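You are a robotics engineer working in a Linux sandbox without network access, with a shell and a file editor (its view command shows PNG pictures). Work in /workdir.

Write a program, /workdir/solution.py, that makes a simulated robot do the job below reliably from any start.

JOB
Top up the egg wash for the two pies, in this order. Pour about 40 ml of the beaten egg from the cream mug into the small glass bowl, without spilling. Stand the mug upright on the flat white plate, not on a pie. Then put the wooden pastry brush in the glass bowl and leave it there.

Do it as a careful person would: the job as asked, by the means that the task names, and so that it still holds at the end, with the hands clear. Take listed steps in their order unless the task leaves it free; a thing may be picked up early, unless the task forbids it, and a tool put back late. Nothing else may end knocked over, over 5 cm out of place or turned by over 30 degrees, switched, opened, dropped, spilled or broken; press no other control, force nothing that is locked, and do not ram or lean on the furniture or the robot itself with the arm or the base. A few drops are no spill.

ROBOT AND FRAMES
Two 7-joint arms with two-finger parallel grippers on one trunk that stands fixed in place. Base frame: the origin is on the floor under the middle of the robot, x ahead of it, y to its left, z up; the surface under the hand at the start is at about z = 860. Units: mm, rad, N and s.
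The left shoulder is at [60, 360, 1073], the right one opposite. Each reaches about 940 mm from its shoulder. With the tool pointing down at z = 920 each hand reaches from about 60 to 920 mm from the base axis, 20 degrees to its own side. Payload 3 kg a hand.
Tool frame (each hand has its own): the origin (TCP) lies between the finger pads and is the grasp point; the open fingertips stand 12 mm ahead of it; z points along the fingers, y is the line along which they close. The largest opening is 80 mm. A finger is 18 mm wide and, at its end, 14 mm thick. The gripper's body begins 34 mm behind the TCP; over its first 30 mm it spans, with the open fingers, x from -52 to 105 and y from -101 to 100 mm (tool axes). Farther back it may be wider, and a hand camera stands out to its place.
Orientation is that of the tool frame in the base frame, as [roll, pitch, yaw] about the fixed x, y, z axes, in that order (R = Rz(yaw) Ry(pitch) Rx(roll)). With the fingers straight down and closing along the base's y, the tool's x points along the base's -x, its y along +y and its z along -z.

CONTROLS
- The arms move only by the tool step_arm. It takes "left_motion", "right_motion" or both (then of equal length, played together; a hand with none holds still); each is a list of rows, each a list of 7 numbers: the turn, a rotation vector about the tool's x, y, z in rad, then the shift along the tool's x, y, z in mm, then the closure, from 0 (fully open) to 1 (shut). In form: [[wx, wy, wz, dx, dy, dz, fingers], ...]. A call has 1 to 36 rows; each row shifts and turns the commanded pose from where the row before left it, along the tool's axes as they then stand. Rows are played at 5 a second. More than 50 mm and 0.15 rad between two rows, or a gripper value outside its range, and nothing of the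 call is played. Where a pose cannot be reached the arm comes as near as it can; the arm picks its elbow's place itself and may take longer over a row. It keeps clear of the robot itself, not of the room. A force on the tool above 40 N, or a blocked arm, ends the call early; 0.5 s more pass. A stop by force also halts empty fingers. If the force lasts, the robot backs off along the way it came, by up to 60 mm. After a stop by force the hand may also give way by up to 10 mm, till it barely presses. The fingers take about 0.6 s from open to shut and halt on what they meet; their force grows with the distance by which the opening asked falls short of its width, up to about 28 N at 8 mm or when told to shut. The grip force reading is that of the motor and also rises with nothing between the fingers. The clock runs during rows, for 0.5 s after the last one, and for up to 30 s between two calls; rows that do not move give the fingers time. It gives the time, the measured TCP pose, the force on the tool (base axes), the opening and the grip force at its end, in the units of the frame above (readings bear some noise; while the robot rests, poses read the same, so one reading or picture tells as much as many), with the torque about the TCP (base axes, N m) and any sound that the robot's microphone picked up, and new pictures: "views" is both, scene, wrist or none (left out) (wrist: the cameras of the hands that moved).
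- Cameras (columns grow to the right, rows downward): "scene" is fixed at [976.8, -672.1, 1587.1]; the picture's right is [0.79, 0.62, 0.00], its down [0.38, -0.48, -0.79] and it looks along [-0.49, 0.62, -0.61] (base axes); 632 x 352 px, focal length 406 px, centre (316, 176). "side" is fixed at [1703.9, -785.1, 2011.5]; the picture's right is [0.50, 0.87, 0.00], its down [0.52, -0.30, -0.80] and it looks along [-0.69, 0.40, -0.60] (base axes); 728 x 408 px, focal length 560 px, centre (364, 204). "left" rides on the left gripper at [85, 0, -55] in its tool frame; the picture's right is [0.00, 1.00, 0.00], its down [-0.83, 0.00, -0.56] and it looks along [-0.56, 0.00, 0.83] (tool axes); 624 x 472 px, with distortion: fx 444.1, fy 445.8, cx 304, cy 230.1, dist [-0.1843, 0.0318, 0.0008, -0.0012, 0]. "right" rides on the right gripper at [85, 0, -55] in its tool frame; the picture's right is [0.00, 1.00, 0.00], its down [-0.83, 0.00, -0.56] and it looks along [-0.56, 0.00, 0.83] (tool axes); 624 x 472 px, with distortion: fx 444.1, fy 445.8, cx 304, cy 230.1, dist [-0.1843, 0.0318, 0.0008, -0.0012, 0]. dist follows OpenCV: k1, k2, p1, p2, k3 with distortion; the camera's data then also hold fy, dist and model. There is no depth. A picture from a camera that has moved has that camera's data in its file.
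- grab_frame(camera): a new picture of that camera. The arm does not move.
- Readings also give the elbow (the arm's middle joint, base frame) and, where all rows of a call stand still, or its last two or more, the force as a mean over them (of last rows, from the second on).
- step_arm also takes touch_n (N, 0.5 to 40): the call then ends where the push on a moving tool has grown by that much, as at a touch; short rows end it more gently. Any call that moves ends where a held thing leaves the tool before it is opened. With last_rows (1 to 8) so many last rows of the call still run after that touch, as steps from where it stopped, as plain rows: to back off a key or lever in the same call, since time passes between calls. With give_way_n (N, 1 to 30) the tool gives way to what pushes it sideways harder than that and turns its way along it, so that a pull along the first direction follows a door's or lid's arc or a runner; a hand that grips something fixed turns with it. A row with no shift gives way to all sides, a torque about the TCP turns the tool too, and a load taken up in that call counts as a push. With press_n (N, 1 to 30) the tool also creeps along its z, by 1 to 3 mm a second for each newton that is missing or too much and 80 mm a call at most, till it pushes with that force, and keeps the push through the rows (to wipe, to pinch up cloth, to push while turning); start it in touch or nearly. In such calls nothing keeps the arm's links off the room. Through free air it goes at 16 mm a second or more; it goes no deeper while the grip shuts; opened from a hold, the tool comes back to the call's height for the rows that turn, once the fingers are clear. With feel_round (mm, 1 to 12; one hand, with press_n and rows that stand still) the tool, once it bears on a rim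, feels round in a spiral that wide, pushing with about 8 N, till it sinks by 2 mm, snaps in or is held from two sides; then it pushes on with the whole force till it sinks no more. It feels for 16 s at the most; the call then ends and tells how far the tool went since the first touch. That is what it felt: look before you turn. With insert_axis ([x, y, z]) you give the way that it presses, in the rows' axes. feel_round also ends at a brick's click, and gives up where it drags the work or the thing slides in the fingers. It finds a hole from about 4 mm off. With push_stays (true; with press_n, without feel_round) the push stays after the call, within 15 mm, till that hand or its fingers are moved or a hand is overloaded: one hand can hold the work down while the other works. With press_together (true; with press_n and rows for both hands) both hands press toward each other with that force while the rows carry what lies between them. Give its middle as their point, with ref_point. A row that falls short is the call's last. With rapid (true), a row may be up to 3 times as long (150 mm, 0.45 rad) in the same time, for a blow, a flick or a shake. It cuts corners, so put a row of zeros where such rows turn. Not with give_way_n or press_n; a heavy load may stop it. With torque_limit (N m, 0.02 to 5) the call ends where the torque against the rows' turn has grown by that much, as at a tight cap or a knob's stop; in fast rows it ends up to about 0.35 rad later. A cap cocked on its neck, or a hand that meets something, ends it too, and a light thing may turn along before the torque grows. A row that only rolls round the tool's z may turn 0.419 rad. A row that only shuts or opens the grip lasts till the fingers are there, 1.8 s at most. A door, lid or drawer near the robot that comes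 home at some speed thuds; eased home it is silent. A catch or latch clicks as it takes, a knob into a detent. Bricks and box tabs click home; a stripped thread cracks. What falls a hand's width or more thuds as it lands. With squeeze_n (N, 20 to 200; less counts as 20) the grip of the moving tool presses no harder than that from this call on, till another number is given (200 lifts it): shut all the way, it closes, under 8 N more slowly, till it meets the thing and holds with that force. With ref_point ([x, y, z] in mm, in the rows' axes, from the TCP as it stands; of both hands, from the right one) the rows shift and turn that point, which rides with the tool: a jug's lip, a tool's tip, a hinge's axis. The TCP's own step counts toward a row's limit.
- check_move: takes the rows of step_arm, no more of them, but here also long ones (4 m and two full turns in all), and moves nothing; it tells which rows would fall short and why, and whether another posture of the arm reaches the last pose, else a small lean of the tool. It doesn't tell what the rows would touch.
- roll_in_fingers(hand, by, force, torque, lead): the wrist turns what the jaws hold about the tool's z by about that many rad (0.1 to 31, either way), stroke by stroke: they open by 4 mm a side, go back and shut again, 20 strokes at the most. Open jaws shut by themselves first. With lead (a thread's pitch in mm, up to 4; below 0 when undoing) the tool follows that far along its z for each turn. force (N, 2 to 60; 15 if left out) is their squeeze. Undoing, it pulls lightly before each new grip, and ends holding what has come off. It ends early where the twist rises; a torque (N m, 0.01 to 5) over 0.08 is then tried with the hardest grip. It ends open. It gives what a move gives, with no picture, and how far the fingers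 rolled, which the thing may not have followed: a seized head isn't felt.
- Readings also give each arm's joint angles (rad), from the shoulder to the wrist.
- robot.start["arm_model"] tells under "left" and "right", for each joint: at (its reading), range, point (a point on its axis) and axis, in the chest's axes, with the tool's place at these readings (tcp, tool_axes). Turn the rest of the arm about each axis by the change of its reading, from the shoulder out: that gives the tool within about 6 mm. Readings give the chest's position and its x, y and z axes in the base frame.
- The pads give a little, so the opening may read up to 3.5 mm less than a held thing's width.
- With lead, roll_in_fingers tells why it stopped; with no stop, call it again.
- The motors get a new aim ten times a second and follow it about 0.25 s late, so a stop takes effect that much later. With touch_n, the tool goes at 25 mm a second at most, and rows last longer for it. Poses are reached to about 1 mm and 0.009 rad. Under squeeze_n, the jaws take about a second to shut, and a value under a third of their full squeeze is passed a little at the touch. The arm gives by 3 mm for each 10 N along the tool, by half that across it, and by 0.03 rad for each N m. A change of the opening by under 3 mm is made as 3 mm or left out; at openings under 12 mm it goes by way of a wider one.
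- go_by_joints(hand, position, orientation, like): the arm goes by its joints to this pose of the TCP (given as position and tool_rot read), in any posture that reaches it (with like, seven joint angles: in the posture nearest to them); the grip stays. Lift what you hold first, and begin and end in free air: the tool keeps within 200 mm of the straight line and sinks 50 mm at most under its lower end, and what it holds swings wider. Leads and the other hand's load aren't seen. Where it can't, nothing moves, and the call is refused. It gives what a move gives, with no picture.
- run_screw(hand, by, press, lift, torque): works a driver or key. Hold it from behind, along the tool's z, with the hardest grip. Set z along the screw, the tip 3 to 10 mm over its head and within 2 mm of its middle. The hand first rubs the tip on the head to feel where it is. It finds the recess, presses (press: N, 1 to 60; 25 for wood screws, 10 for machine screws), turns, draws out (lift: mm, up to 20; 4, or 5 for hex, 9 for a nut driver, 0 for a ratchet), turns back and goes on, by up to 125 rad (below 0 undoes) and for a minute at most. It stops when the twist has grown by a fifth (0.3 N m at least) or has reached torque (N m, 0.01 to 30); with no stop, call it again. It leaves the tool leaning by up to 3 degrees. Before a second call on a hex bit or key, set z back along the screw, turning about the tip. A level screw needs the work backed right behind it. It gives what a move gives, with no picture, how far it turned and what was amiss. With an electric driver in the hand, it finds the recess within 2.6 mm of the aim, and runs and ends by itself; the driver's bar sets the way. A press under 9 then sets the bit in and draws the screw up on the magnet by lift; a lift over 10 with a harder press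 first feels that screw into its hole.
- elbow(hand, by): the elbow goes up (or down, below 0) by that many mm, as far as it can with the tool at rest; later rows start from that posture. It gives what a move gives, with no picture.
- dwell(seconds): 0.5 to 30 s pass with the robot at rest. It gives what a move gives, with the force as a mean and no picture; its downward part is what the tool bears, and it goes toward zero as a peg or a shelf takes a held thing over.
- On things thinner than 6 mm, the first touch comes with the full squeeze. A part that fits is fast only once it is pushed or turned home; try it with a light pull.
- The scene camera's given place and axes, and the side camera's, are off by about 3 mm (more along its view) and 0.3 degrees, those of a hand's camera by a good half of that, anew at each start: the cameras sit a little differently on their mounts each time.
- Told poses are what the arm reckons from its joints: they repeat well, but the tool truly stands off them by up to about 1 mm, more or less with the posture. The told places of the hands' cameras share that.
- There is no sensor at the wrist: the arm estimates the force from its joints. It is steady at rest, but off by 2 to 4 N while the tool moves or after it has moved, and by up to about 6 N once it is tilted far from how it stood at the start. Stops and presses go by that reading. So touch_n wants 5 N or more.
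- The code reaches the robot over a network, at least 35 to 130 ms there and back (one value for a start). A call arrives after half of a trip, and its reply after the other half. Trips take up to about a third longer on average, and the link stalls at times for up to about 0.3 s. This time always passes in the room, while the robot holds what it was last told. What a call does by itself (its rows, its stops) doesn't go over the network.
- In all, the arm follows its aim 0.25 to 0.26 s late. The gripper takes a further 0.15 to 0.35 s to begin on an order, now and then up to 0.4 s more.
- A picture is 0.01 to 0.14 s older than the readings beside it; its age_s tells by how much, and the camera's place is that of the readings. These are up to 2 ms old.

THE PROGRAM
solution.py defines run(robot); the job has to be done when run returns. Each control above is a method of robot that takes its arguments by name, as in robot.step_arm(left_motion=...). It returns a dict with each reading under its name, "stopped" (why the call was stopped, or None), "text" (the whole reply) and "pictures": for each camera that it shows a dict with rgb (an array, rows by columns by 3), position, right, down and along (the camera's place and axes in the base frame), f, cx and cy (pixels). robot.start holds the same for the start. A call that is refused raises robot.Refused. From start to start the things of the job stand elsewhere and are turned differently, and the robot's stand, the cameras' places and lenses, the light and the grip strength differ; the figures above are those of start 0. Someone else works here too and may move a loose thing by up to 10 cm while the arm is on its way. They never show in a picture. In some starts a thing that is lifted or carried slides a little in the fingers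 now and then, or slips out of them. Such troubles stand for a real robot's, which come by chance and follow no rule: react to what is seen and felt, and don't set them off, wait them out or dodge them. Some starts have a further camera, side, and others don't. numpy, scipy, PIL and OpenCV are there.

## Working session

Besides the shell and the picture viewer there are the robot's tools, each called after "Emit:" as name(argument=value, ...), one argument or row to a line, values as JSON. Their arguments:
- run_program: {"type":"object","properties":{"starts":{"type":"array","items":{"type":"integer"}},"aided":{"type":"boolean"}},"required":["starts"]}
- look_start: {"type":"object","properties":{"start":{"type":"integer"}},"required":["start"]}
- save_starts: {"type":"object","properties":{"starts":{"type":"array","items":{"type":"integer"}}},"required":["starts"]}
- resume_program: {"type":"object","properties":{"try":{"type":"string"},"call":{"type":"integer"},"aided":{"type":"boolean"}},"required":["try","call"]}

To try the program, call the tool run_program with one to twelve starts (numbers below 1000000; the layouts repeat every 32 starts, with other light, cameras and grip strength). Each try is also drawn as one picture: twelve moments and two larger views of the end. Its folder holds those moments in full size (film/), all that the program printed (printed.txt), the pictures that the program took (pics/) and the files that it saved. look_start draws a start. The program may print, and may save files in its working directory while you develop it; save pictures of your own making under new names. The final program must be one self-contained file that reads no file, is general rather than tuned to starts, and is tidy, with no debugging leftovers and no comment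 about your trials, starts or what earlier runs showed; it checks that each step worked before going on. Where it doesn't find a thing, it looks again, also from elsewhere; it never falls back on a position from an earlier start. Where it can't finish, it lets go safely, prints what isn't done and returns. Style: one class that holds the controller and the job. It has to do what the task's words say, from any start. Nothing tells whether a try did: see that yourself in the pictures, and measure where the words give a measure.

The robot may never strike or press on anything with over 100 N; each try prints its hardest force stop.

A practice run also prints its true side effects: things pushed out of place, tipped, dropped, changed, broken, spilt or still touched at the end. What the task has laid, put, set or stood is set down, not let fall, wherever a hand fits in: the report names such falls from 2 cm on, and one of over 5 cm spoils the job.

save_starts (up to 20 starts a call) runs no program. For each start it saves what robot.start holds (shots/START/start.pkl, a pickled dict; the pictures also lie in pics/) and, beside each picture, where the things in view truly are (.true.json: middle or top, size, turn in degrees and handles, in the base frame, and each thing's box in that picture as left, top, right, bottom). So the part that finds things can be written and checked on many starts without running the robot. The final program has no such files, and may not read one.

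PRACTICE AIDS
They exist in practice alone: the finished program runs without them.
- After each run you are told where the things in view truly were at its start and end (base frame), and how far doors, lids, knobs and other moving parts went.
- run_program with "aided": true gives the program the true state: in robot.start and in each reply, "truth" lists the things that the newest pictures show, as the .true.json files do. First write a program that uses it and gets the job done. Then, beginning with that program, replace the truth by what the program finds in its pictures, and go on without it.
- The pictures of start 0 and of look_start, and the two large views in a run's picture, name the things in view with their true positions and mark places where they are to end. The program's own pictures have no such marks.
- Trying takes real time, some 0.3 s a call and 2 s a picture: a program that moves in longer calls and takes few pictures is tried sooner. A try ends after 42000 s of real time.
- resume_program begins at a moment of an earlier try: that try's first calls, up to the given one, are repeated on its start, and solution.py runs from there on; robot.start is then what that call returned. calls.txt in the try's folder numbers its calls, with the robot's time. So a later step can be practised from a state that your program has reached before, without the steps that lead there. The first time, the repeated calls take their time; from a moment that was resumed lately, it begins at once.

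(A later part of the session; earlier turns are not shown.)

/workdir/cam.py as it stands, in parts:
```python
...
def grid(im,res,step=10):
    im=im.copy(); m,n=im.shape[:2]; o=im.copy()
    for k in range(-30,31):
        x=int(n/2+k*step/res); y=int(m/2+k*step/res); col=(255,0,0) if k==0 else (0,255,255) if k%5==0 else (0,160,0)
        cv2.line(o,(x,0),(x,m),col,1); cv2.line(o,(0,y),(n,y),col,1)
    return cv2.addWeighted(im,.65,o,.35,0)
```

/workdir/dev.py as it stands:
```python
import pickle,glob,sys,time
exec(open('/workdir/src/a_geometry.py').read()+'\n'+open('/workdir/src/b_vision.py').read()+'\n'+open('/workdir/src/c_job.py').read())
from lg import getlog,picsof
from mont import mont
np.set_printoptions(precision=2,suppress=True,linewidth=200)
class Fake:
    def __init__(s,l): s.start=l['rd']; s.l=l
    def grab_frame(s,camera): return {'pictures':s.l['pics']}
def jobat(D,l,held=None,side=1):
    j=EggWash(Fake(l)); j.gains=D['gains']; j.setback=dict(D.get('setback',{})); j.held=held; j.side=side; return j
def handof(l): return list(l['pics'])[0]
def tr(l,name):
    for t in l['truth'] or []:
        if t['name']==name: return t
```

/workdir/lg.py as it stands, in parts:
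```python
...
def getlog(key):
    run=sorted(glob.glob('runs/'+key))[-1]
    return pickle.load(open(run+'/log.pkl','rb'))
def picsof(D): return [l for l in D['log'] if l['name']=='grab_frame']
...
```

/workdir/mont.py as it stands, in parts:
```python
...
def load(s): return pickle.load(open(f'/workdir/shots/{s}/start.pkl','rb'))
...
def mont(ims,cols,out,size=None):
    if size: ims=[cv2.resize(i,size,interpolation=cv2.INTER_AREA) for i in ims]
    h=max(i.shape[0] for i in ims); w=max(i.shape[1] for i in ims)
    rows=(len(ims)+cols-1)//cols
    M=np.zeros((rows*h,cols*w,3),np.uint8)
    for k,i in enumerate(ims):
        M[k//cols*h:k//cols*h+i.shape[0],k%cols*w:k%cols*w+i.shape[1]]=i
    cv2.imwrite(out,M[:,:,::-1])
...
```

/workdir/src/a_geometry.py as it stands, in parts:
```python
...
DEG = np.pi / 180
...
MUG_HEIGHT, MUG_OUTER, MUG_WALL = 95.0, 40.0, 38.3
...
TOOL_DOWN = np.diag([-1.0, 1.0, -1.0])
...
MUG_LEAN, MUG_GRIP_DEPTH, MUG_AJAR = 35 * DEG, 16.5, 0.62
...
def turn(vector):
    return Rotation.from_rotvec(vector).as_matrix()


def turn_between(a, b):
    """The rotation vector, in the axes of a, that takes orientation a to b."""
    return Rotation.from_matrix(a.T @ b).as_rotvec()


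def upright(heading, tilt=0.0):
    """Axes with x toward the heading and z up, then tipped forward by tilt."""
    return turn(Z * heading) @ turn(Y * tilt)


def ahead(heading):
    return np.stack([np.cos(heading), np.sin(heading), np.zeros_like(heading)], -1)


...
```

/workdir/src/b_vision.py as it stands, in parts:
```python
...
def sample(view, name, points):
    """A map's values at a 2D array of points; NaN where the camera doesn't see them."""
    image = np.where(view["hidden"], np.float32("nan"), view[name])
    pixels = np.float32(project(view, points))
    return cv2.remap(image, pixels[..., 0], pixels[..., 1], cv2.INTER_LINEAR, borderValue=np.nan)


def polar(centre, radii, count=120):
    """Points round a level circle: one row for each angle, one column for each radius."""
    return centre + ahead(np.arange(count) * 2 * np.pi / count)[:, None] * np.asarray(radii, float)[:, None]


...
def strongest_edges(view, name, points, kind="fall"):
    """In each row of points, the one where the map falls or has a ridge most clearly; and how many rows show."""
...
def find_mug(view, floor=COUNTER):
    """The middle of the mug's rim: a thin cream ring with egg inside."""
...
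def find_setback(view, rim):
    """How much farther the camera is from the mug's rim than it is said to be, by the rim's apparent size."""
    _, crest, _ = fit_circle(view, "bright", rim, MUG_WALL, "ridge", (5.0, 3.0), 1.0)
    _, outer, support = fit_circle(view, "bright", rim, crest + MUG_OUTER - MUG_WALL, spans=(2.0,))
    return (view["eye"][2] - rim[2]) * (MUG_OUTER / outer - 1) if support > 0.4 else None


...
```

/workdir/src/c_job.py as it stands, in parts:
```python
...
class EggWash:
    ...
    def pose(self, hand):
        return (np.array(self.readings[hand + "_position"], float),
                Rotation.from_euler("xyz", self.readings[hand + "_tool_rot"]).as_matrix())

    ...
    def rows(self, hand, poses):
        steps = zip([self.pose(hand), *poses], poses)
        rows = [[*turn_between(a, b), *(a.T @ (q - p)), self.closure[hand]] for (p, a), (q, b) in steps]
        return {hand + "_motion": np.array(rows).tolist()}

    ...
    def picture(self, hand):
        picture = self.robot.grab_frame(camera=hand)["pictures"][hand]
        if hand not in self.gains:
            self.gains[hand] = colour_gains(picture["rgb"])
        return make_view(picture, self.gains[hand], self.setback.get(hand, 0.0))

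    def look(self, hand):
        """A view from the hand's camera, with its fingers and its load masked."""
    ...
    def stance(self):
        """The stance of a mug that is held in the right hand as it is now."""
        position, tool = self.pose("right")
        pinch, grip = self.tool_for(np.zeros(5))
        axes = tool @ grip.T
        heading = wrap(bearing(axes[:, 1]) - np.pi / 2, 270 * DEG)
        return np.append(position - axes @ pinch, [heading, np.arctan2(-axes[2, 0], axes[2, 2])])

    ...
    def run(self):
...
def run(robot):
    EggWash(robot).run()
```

View /workdir/v/a.png

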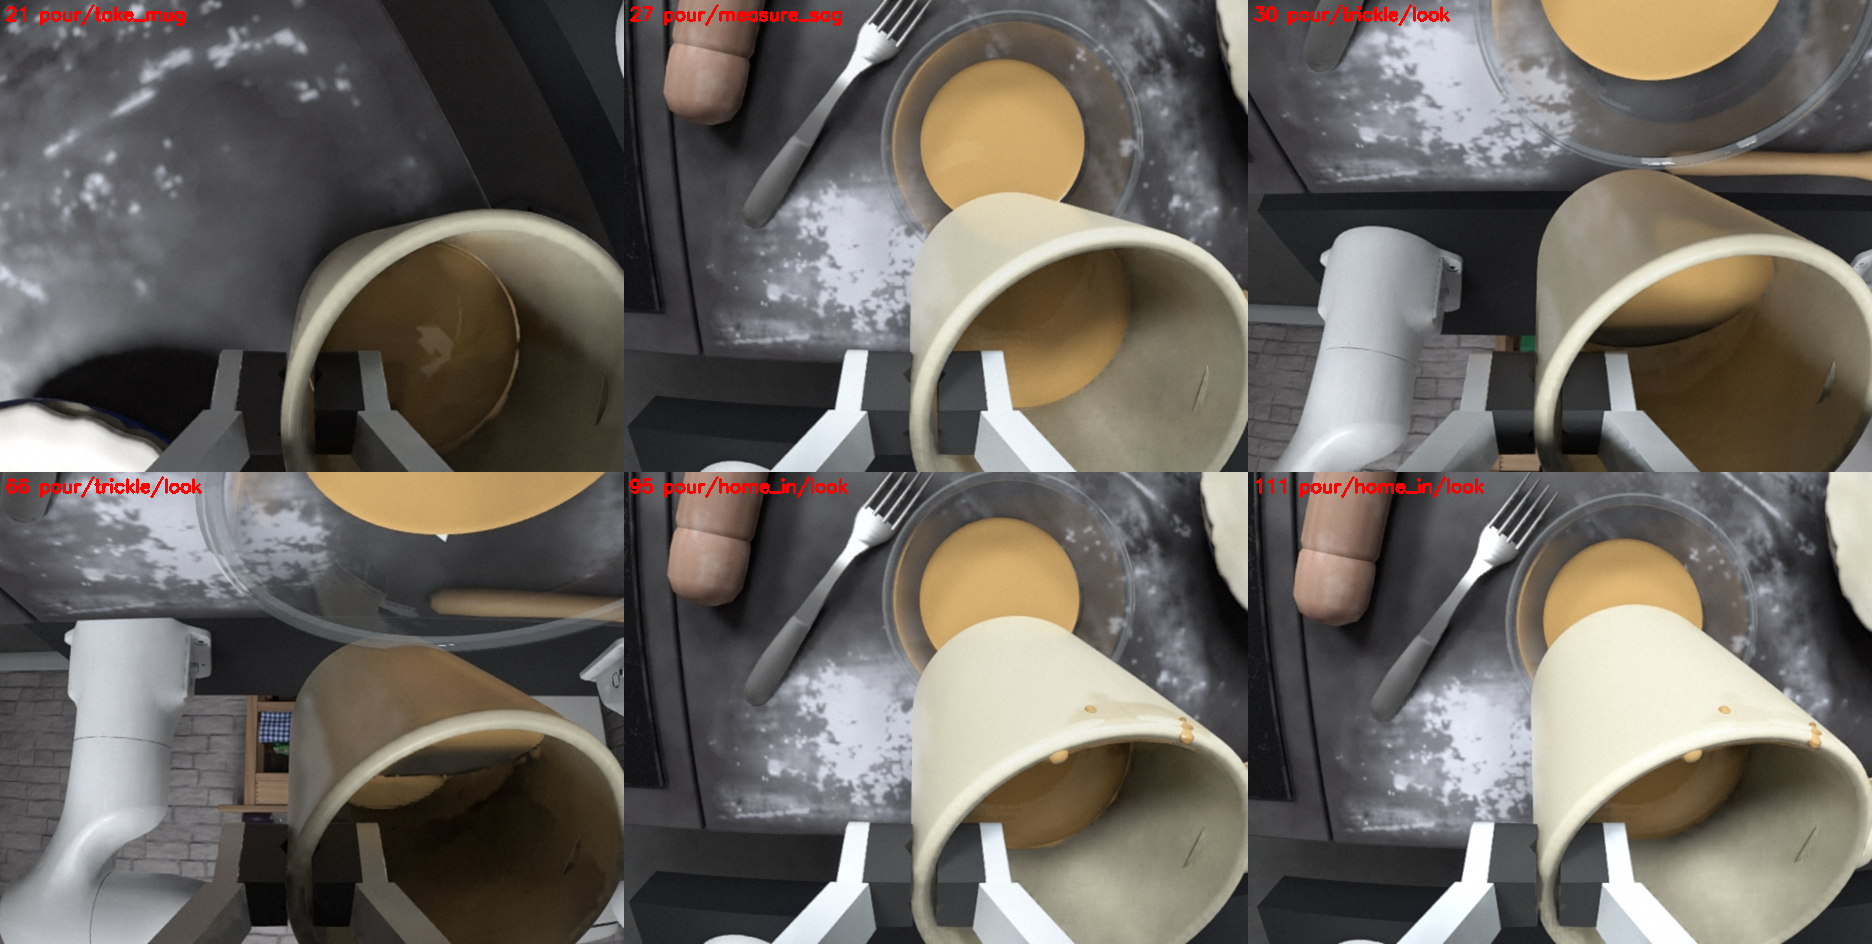

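```bash
cd /workdir; cat > trk.py <<'E'
MUG_FOOT = (37.3, 86.0)
def refit_mug(view, rim, axes, pinch):
    """The middle of the held mug's rim and its axes, fitted to the rim's arc and to the outline of its foot."""
    def placed(shift):
        lean = turn(axes[:, :2] @ shift[3:])
        return pinch + axes @ shift[:3] + lean @ (rim - pinch), lean @ axes

    def misfit(shift, points, lean, play):
        middle, frame = placed(shift)
        rays = points - view["eye"]
        hits = view["eye"] + rays * ((middle - view["eye"]) @ frame[:, 2] / (rays @ frame[:, 2]))[:, None]
        return np.concatenate([np.linalg.norm(hits - middle, axis=1) - MUG_WALL,
                               shift[:3] / [10, 5, 15], (shift[3:] - lean) / play])

    shift, lean, play = np.zeros(5), np.zeros(2), np.array([0.1, 0.3])
    for span in (12.0, 6.0, 3.0, 3.0, 3.0):
        middle, frame = placed(shift)
        ring = middle + polar(np.zeros(3), MUG_WALL + np.arange(-span, span, 0.1)) @ frame.T
        points, visible = strongest_edges(view, "bright", ring, "ridge")
        if len(points) < 20:
            return None
        if span == 3.0:
            lean, play = foot_lean(view, middle, axes, np.sign((pinch - rim) @ axes[:, 1])), 0.01
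            shift[3:] = lean
        result = least_squares(misfit, shift, args=(points, lean, play), loss="cauchy", f_scale=0.4,
                               x_scale=[1, 1, 1, 0.02, 0.02])
        shift = result.x
    global LAST
    LAST = (np.sum(np.abs(result.fun[:-5]) < 0.6), visible, SC)
    return placed(shift) if np.sum(np.abs(result.fun[:-5]) < 0.6) > 0.6 * visible else None


def foot_lean(view, rim, axes, side):
    """The roll and pitch about the rim's middle that put the outline of the mug's foot on an edge."""
    leans = np.stack(np.meshgrid(np.arange(-9, 10, 1.5), np.arange(-30, 8, 0.5), 0), -1).reshape(-1, 3) * DEG
    frames = axes @ turn(leans)
    arc = ahead(side * np.arange(5, 71, 5) * DEG)
    inside, outside = (rim + (arc * (MUG_FOOT[0] + d) - Z * MUG_FOOT[1]) @ frames.transpose(0, 2, 1) for d in (-1, 1))
    step = sum(np.abs(sample(view, name, inside) - sample(view, name, outside)) / unit
               for name, unit in (("bright", 0.3), ("warm", 0.1)))
    score = np.nan_to_num(np.tanh(step)).mean(1) - 0.01 * np.abs(leans[:, 0]) / DEG
    global SC
    SC = score.max()
    return leans[score.argmax(), :2]
E
cat > t14.py <<'E'
from dev import *
exec(open('trk.py').read())
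from multiprocessing import Pool
def one(run):
    D=pickle.load(open(run+'/log.pkl','rb')); rows=[]
    if 'setback' not in D:
        l=[l for l in picsof(D) if l['tag']=='pour/take_mug/home_in/look'][-1]
        v=jobat(D,l).look('right'); D['setback']={'right':find_setback(v,find_mug(v))}
    sag0=0 if run[5:8]>='025' else 4.5
    for l in picsof(D):
        t=tr(l,'mug')
        if not(t and 2.5<l['rd']['right_finger_gap']<10 and handof(l)=='right') or 'measure_sag' in l['tag']: continue
        if 'trickle' in l['tag'] and l['n']%6>1: continue
        j=jobat(D,l); j.sag=sag0; out=[]
        for side in (1,-1):
            j.side=side; s=j.stance(); A=upright(*s[3:]); out.append((np.linalg.norm(s[:3]-A[:,2]*47.5-np.array(t['centre'])),side,s,A))
        _,side,s,A=min(out,key=lambda o:o[0]); p=j.pose('right')[0]
        t0=time.time(); r=refit_mug(j.picture('right'),s[:3],A,p); dt=time.time()-t0
        off=A.T@(np.array(t['centre'])-s[:3]+A[:,2]*47.5)
        if r is None: rows.append((run[5:],l['n'],l['tag'][-20:],s[4]/DEG,t['tilt'],off[2],None,LAST)); continue
        m,F=r; rv=turn_between(A,F)/DEG
        rows.append((run[5:],l['n'],l['tag'][-20:],s[4]/DEG,t['tilt'],off[2],(np.arccos(F[2,2])/DEG,rv[1],rv[0]*side,(p-m)@F[:,2]+MUG_GRIP_DEPTH-sag0),LAST))
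    return rows
if __name__=='__main__':
    runs=sorted(sum([glob.glob('runs/'+k) for k in sys.argv[1:]],[]))
    R=sum(Pool(4).map(one,[r for r in runs if r!='runs/022_start37']),[]); pickle.dump(R,open('t14.pkl','wb'))
    for tag in ('take_mug','pour/home_in','trickle','mug/home_in'):
        Q=[r for r in R if tag in r[2] ]; e=np.array([r[6][0]-r[4] for r in Q if r[6]])
        print(tag,len(Q),'none',sum(r[6] is None for r in Q),'tilt err mean %.1f sd %.1f max %.1f'%(e.mean(),e.std(),abs(e).max()))
    for r in R:
        if r[6] is None or abs(r[6][0]-r[4])>3 or abs(r[6][3]+r[5])>5: print(*r[:3],'cmd %.0f true %d dz %.0f'%r[3:6],r[6] and np.round(r[6],1),np.round(r[7],2))
E
nproc; time python t14.py '025_*' | head -60
```

```text
2
take_mug 9 none 0 tilt err mean 1.3 sd 0.5 max 2.0
pour/home_in 26 none 0 tilt err mean 1.0 sd 3.5 max 11.0
trickle 60 none 6 tilt err mean -0.4 sd 2.1 max 7.0
mug/home_in 7 none 0 tilt err mean 5.3 sd 3.3 max 9.2
025_start16 43 pour/trickle/look cmd 65 true 59 dz -3 [ 60.6  -4.    1.5 -19.2] [21.   34.    0.98]
025_start16 49 pour/trickle/look cmd 67 true 62 dz -3 None [18.   30.    0.98]
025_start16 85 and_mug/home_in/look cmd -0 true 6 dz -3 [10.7  6.  -9.  -2. ] [38.   41.    0.84]
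025_start28 27 pour/home_in/look cmd 15 true 8 dz -32 [10.  -7.4  6.4 26.9] [78.   92.    0.91]
025_start37 48 pour/trickle/look cmd 66 true 65 dz -2 [64.5 -1.5  6.7 -3.5] [49.   56.    0.97]
025_start37 54 pour/trickle/look cmd 69 true 68 dz -1 [68.2 -1.1  7.5 -4.5] [38.   55.    0.95]
025_start37 60 pour/trickle/look cmd 71 true 70 dz -1 None [38.   55.    0.95]
025_start37 69 pour/home_in/look cmd 15 true 14 dz -2 [22.7  6.  -9.  -0.3] [41.   47.    0.87]
025_start37 74 and_mug/home_in/look cmd -0 true 3 dz -2 [11.   6.5 -9.   2.1] [38.   48.    0.84]
025_start38 60 pour/trickle/look cmd 73 true 70 dz -1 [70.1 -3.   1.5 -8.1] [31.   39.    0.94]
025_start38 66 pour/trickle/look cmd 75 true 72 dz -2 [ 73.   -2.    1.5 -13.5] [29.   37.    0.89]
025_start38 78 and_mug/home_in/look cmd 0 true 6 dz -3 [ 9.6  7.5 -6.  -3.9] [38.   40.    0.54]
025_start39 27 pour/home_in/look cmd 15 true 12 dz -3 [11.5 -4.   3.  -1.8] [41.   41.    0.95]
025_start39 49 pour/trickle/look cmd 67 true 64 dz -2 [ 65.5  -1.5   1.5 -30.1] [18.   25.    0.97]
025_start39 73 pour/trickle/look cmd 77 true 73 dz -2 [69.1 -7.5 -0.   3.6] [33.   41.    0.94]
025_start39 83 and_mug/home_in/look cmd 0 true 4 dz -4 [10.9  6.  -9.  -2.5] [36.   38.    0.83]
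025_start44 31 pour/trickle/look cmd 60 true 55 dz -6 [ 55.7  -4.    1.5 -15.8] [23.   33.    0.98]
025_start44 67 pour/trickle/look cmd 78 true 73 dz -6 None [33.   44.    0.95]
025_start44 85 and_mug/home_in/look cmd -0 true 12 dz -11 [10.3  5.5 -9.   3. ] [39.   42.    0.85]
025_start45 36 pour/trickle/look cmd 59 true 42 dz -9 [ 45.8 -13.8   3.    6.2] [48.   53.    0.97]
025_start45 66 pour/trickle/look cmd 75 true 56 dz -12 [ 59.5 -15.4   3.    8.5] [47.   56.    0.89]
025_start45 72 pour/trickle/look cmd 78 true 57 dz -11 [ 63.1 -14.4   2.9   6.2] [47.   52.    0.88]
025_start45 78 pour/trickle/look cmd 81 true 57 dz -9 [ 64.  -16.7   2.9   5.7] [44.   52.    0.86]
025_start45 84 pour/trickle/look cmd 83 true 59 dz -10 [ 65.5 -17.8   2.9   6.3] [47.   53.    0.88]
025_start45 90 pour/trickle/look cmd 87 true 62 dz -9 None [47.   53.    0.88]
025_start45 167 pour/home_in/look cmd 15 true 12 dz -5 [23.   7.  -7.5  0.6] [38.  45.   0.9]
025_start45 214 pour/home_in/look cmd 15 true 11 dz -4 [22.   5.5 -9.   2. ] [39.   45.    0.89]
025_start45 219 and_mug/home_in/look cmd -0 true 4 dz -4 [10.3  5.5 -9.   1.5] [39.   45.    0.89]
025_start46 42 pour/trickle/look cmd 63 true 62 dz -2 [ 63.    0.5   3.  -21.6] [24.   35.    0.97]
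025_start46 48 pour/trickle/look cmd 65 true 64 dz -2 None [24.   35.    0.97]
025_start46 54 pour/trickle/look cmd 68 true 67 dz -2 None [24.   35.    0.97]
025_start46 60 pour/trickle/look cmd 71 true 70 dz -2 [ 69.6  -1.    1.5 -12.4] [24.   35.    0.95]
025_start46 72 and_mug/home_in/look cmd -0 true 2 dz -2 [11.2  7.  -9.  -2.3] [35.   40.    0.83]
real	0m3.590s
user	0m5.365s
sys	0m0.396s
```

```bash
cd /workdir; cat > t15.py <<'E'
from dev import *
ims=[]
for a in sys.argv[1:]:
    k,n=a.split(':'); D=getlog(k); l=[l for l in picsof(D) if l['n']>=int(n)][0]
    im=list(l['pics'].values())[0]['rgb'][130:].copy(); cv2.putText(im,f"{k} {l['n']}",(5,20),0,0.6,(255,0,0),2); ims.append(im)
mont(ims,3,'v/a.png',None)
E
python t15.py 025_start46:48 025_start39:49 025_start38:66 025_start37:60 025_start28:27 025_start44:85
```

```text
(no output)
```

View /workdir/v/a.png

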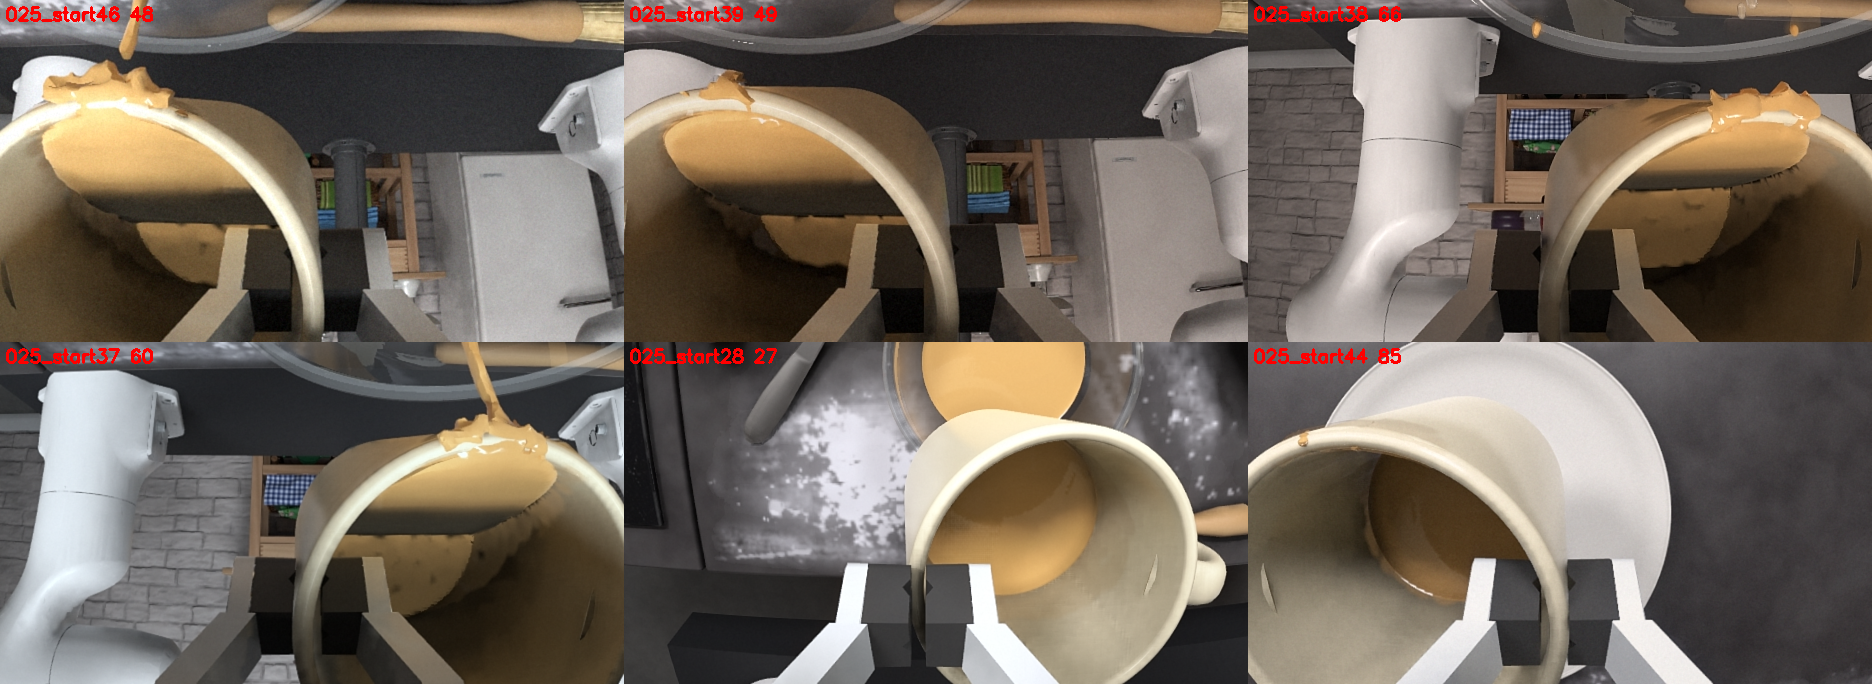

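```bash
cd /workdir; cat > trk.py <<'E'
MUG_FOOT = (37.3, 86.0)
def find_droop(view, pinch, tool, side, sag):
    """How far the held mug has pivoted back in the pinch: the lean that puts its foot's outline on an edge."""
    roll, droop = (grid.ravel() * DEG for grid in np.meshgrid(np.arange(-3, 12), np.arange(-2, 36, 0.5)))
    frames = tool @ (upright(np.pi, MUG_LEAN) @ TOOL_DOWN).T @ turn(np.outer(side * roll, X) - np.outer(droop, Y))
    foot = np.array([0, -side * MUG_WALL, MUG_GRIP_DEPTH - sag - MUG_FOOT[1]])
    arc = ahead(side * np.arange(10, 76, 5) * DEG)
    inside, outside = (pinch + (foot + arc * (MUG_FOOT[0] + d)) @ frames.transpose(0, 2, 1) for d in (-1, 1))
    step = sum(np.abs(sample(view, name, inside) - sample(view, name, outside)) / unit
               for name, unit in (("bright", 0.3), ("warm", 0.1)))
    score = np.nan_to_num(np.tanh(step)).mean(1)
    k = score.argmax()
    far = np.abs(droop - droop[k]) > 4 * DEG
    return droop[k] / DEG, roll[k] / DEG, score[k], score[far].max()
E
cat > t14.py <<'E'
from dev import *
exec(open('trk.py').read())
from multiprocessing import Pool
def one(run):
    D=pickle.load(open(run+'/log.pkl','rb')); rows=[]
    if 'setback' not in D:
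        l=[l for l in picsof(D) if l['tag']=='pour/take_mug/home_in/look'][-1]
        v=jobat(D,l).look('right'); D['setback']={'right':find_setback(v,find_mug(v))}
    sag0=0 if run[5:8]>='025' else 4.5
    for l in picsof(D):
        t=tr(l,'mug')
        if not(t and 2.5<l['rd']['right_finger_gap']<10 and handof(l)=='right') or 'measure_sag' in l['tag']: continue
        if 'trickle' in l['tag'] and l['n']%4>1: continue
        j=jobat(D,l); j.sag=sag0; out=[]
        for side in (1,-1):
            j.side=side; s=j.stance(); A=upright(*s[3:]); out.append((np.linalg.norm(s[:3]-A[:,2]*47.5-np.array(t['centre'])),side,s,A))
        _,side,s,A=min(out,key=lambda o:o[0]); p,R=j.pose('right')
        off=A.T@(np.array(t['centre'])-s[:3]+A[:,2]*47.5)
        r=find_droop(j.picture('right'),p,R,side,sag0+max(0,-off[2]-2))
        true=s[4]/DEG-t['tilt'] if s[4]>50*DEG else np.nan
        rows.append((run[5:],l['n'],l['tag'][-18:],s[4]/DEG,t['tilt'],true,r))
    return rows
if __name__=='__main__':
    runs=sorted(sum([glob.glob('runs/'+k) for k in sys.argv[1:]],[]))
    RR=Pool(2).map(one,[r for r in runs if r!='runs/022_start37']); R=sum(RR,[]); pickle.dump(R,open('t14.pkl','wb'))
    e=np.array([r[6][0]-r[5] for r in R if np.isfinite(r[5])]); print(len(e),'err mean %.1f sd %.1f max %.1f'%(e.mean(),e.std(),abs(e).max()))
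    for rows in RR:
        print(rows[0][0],' '.join(('%.0f'%r[6][0] if np.isfinite(r[5]) else '[%.0f/%.0f s%.2f,%.2f]'%r[6])+('(%.0f)'%r[5] if abs(r[6][0]-r[5])>2.5 else '') for r in rows)[:260])
E
time python t14.py '025_*' '022_*' '015_*' '014_*'
```

```text
365 err mean 2.3 sd 1.7 max 11.0
014_start13 [2/0 s0.98,0.62] [2/2 s0.79,0.41] [3/3 s0.90,0.57] [3/3 s0.89,0.56] 3(0) 3 3 4(1) 4(1) 4(1) 4(1) 2 [3/3 s0.90,0.50] [3/3 s0.91,0.50] 3 4 2 [4/3 s0.92,0.48] [4/3 s0.92,0.49] [34/11 s0.43,0.39] [34/11 s0.42,0.36]
014_start14 [2/1 s0.98,0.61] [3/2 s0.94,0.58] [3/3 s0.97,0.49] [2/3 s0.98,0.53] 2 3 3 4(0) 2 2 4(1) 4(1) 2 [4/3 s0.98,0.43] [4/3 s0.98,0.43] [4/3 s0.41,0.27] [4/4 s0.41,0.24]
014_start15 [2/2 s0.97,0.64] [1/4 s0.77,0.44] [1/3 s0.99,0.51] [0/3 s0.99,0.58] 2 2 2(-0) 2(-0) 2(-0) 2 5(-0) 8(0) 11(0) [2/2 s0.99,0.49] [2/2 s0.99,0.50] [1/3 s0.38,0.17] [1/3 s0.38,0.18]
014_start16 [5/2 s0.99,0.61] [6/3 s0.86,0.60] [5/3 s0.97,0.48] [5/3 s0.98,0.47] 6(2) 6(2) 6(2) 6(3) 5 5(2) 5(2) 6(2) 5(2) [6/3 s0.98,0.49] [4/4 s0.98,0.53] [35/11 s0.38,0.35] [34/11 s0.41,0.36]
014_start17 [0/2 s0.92,0.42] [2/4 s0.84,0.57] [2/6 s0.82,0.57] [2/5 s0.82,0.54] 2 2 2 2 4 3 2 2 2 [3/5 s0.87,0.39] [3/5 s0.87,0.40] 4 4 4 [4/5 s0.87,0.42] [4/5 s0.87,0.42] [4/5 s0.47,0.29] [3/5 s0.31,0.31]
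014_start18 [2/3 s0.89,0.47] [3/5 s0.85,0.57] [2/7 s0.78,0.46] [4/6 s0.78,0.45] 4(1) 3 3 3 4(1) 4 4 4(2) 4 [4/6 s0.84,0.43] [5/6 s0.84,0.43] [5/6 s0.43,0.42] [4/6 s0.43,0.42]
014_start19 [4/2 s0.85,0.53] [4/3 s0.71,0.59] [4/4 s0.83,0.55] [4/3 s0.84,0.53] 4(1) 2 2 2 4(0) 3(0) 2 3(-0) [3/4 s0.87,0.49] [3/4 s0.88,0.50] [-1/-3 s0.38,0.21] [-2/-3 s0.38,0.33]
014_start20 [4/4 s1.00,0.75] [4/6 s0.85,0.80] [4/5 s0.83,0.47] [4/5 s0.83,0.54] 4(1) 4(1) 4(1) 4(1) 5(1) 5(1) 4(1) 5(1) [5/4 s0.85,0.54] [5/4 s0.85,0.54] [-2/-2 s0.49,0.37] [-2/-1 s0.49,0.38]
014_start21 [2/1 s0.98,0.72] [2/2 s0.92,0.62] [2/2 s0.96,0.50] [1/2 s0.96,0.51] 1 1 2 2 2 1 2 2 [2/2 s0.98,0.50] [2/2 s0.98,0.48] [1/3 s0.54,0.45] [0/3 s0.53,0.32] [0/3 s0.50,0.28]
014_start22 [4/3 s0.99,0.54] [5/4 s0.99,0.61] [5/2 s0.87,0.59] [5/2 s0.88,0.60] 4(-0) 4(-0) 4(-0) 6(-0) 4(0) 6(0) 5(1) 6(2) 6(2) [6/2 s0.88,0.48] [6/2 s0.89,0.48] [6/2 s0.38,0.36] [6/2 s0.38,0.35]
015_start16 [4/2 s0.99,0.62] [5/3 s0.97,0.50] 6(2) 5(2) 6(2) 6(2) 6(3) 5(2) 5 6(3) 4 6(2) [8/4 s0.98,0.41] [32/11 s0.36,0.24]
015_start23 [1/1 s0.99,0.64] [1/4 s0.99,0.51] 0 0 2 0 0 1 2 6(1) 7(0) 10(0) [0/4 s0.98,0.50] [0/5 s0.48,0.36]
015_start24 [2/1 s0.96,0.76] [1/3 s0.86,0.47] 2 2 2 2 1 1 3 2 2 2 [2/3 s0.93,0.45] [34/11 s0.37,0.30]
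015_start25 [4/3 s0.99,0.82] [2/5 s0.96,0.67] 3(0) 4(1) 4(0) 4(0) 4(0) 4(0) 4(0) 6(1) 4(1) 4(1) [4/4 s0.99,0.64] [-2/-3 s0.45,0.28]
015_start26 [1/1 s0.98,0.48] [0/5 s0.99,0.53] 0 0 0 2 2 1 3 1 0 [2/4 s0.98,0.47] [4/5 s0.41,0.32]
015_start27 [4/3 s1.00,0.56] [4/3 s0.86,0.55] 4(-1) 4(-0) 4(-1) 3(-1) 4(-1) 2(-0) 4(-1) 3(-0) 3(0) [4/3 s0.89,0.56] [-2/-3 s0.34,0.33]
015_start28 [3/4 s1.00,0.54] [4/4 s0.99,0.50] [10/6 s0.87,0.47] 8 8 9 8 9 8 10 9 10 10 10 10(8) [10/6 s0.87,0.40] [10/6 s0.31,0.29]
015_start29 [2/1 s0.98,0.52] [1/4 s0.96,0.46] 1 2 2 2 1 2 1 2 2 [2/4 s0.99,0.50] [1/4 s0.45,0.40]
022_start30 [5/2 s0.98,0.60] [4/4 s0.98,0.68] 4(1) 4(0) 4(1) 4(1) 5(1) 5(1) 4(1) 4(1) 6(1) 5(1) [4/4 s0.98,0.66] [-2/-3 s0.46,0.37]
022_start31 [2/1 s0.97,0.53] [0/4 s0.99,0.53] 0 2 2 0 2 2 0 0 2 [0/4 s0.98,0.57] [34/10 s0.35,0.34]
022_start32 [2/4 s0.98,0.45] [0/6 s0.88,0.53] 0 0 0 0 0 -0 0 0 0 [0/6 s0.84,0.43] [0/6 s0.36,0.26] [0/6 s0.37,0.20]
022_start33 [0/1 s1.00,0.61] [2/4 s0.91,0.55] 2 2 2 2 2 2 2 9(0) 3 1 [3/4 s0.87,0.50] [2/4 s0.38,0.35]
022_start36 [2/2 s0.93,0.48] [2/3 s0.90,0.60] 2 3(0) 4(0) 3(0) 2(-0) 2 2 3 [6/3 s0.84,0.45] [5/3 s0.37,0.34]
022_start38 [0/2 s0.92,0.54] [4/2 s0.87,0.50] 2 2 2 3 2 3 2 2 3 5 [6/2 s0.92,0.49] [28/11 s0.42,0.39]
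022_start39 [2/4 s0.98,0.52] [8/6 s0.99,0.49] 8 8 9 10 10(7) 9 10(7) 8 8 10(6) 10(7) [8/6 s0.99,0.46] 10(6) 8 9 10(7) 10(6) 9 [10/5 s0.98,0.48] [-2/-3 s0.45,0.43]
022_start40 [1/2 s0.95,0.70] [4/3 s0.99,0.56] 2 3 2 3 4(1) 3 2 3 4(1) [4/3 s0.98,0.51] [4/4 s0.47,0.34]
022_start41 [4/2 s0.97,0.54] [2/3 s0.99,0.64] 4(1) 4(1) 3 4(0) 4(0) 4(1) 4(1) 4(1) 4(0) [4/3 s0.98,0.46] [-2/-3 s0.37,0.35]
022_start42 [3/5 s0.94,0.54] [4/4 s0.84,0.48] 3 3 3(0) 3 2 4(1) 4(1) 2 [3/5 s0.83,0.52] [-2/-2 s0.44,0.33]
022_start43 [4/3 s0.93,0.73] [4/5 s0.98,0.64] 5(2) 6(2) 6(3) 6(2) 6(2) 4 4 6(3) 6(3) 6(3) [6/4 s0.98,0.65] [5/4 s0.41,0.40]
025_start16 [6/2 s0.99,0.60] [4/3 s0.98,0.51] 8(6) 8(6) 8(5) 9(5) 9(5) 10(5) 8(6) 10(5) 8(5) 9(5) 8(5) [8/3 s0.98,0.45] [7/5 s0.30,0.17]
025_start28 [4/4 s1.00,0.50] [-1/-3 s0.98,0.84]
025_start37 [2/1 s0.96,0.58] [3/5 s0.83,0.44] 3 3 3 3 3 4 3 4(1) 4(1) [4/4 s0.87,0.49] [4/4 s0.39,0.21]
025_start38 [0/2 s0.93,0.53] [0/3 s0.87,0.52] -0 0 0 3 4 2 3 4 3 5 [6/3 s0.89,0.50] [6/2 s0.48,0.34]
025_start39 [4/3 s0.99,0.60] [6/6 s0.98,0.50] 6 6(3) 6 6 6(3) 6(3) 6(3) 6 7(3) 8(3) 8(4) [6/7 s0.99,0.53] [5/7 s0.40,0.35]
025_start44 [4/4 s0.97,0.63] [9/3 s0.98,0.49] 9(5) 10(5) 10(5) 8(5) 8(4) 10(5) 9(5) 10(5) 12(5) 16(4) 9(5) [9/4 s0.99,0.49] [16/3 s0.49,0.25]
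025_start45 [4/3 s0.99,0.71] [13/5 s0.88,0.42] 20 20 20 20 20 20 20 20 20 21 22 25(22) 26(23) 27(24) 27(24) [27/5 s0.94,0.44] [27/5 s0.99,0.50] [28/5 s0.98,0.47] [30/6 s0.98,0.43] [30/6 s0.97,0.47] [30/6 s0.97,0.46] [30/6 s0.97,0.45] [28/7 s0.96,0.47] [30/6 s0.97,0.48] [3
025_start46 [2/3 s0.98,0.61] [2/6 s0.97,0.53] 1 2 2 2 3 2 2 2 [2/5 s0.98,0.50] [1/6 s0.40,0.31]
real	0m5.131s
user	0m8.186s
sys	0m1.491s
```

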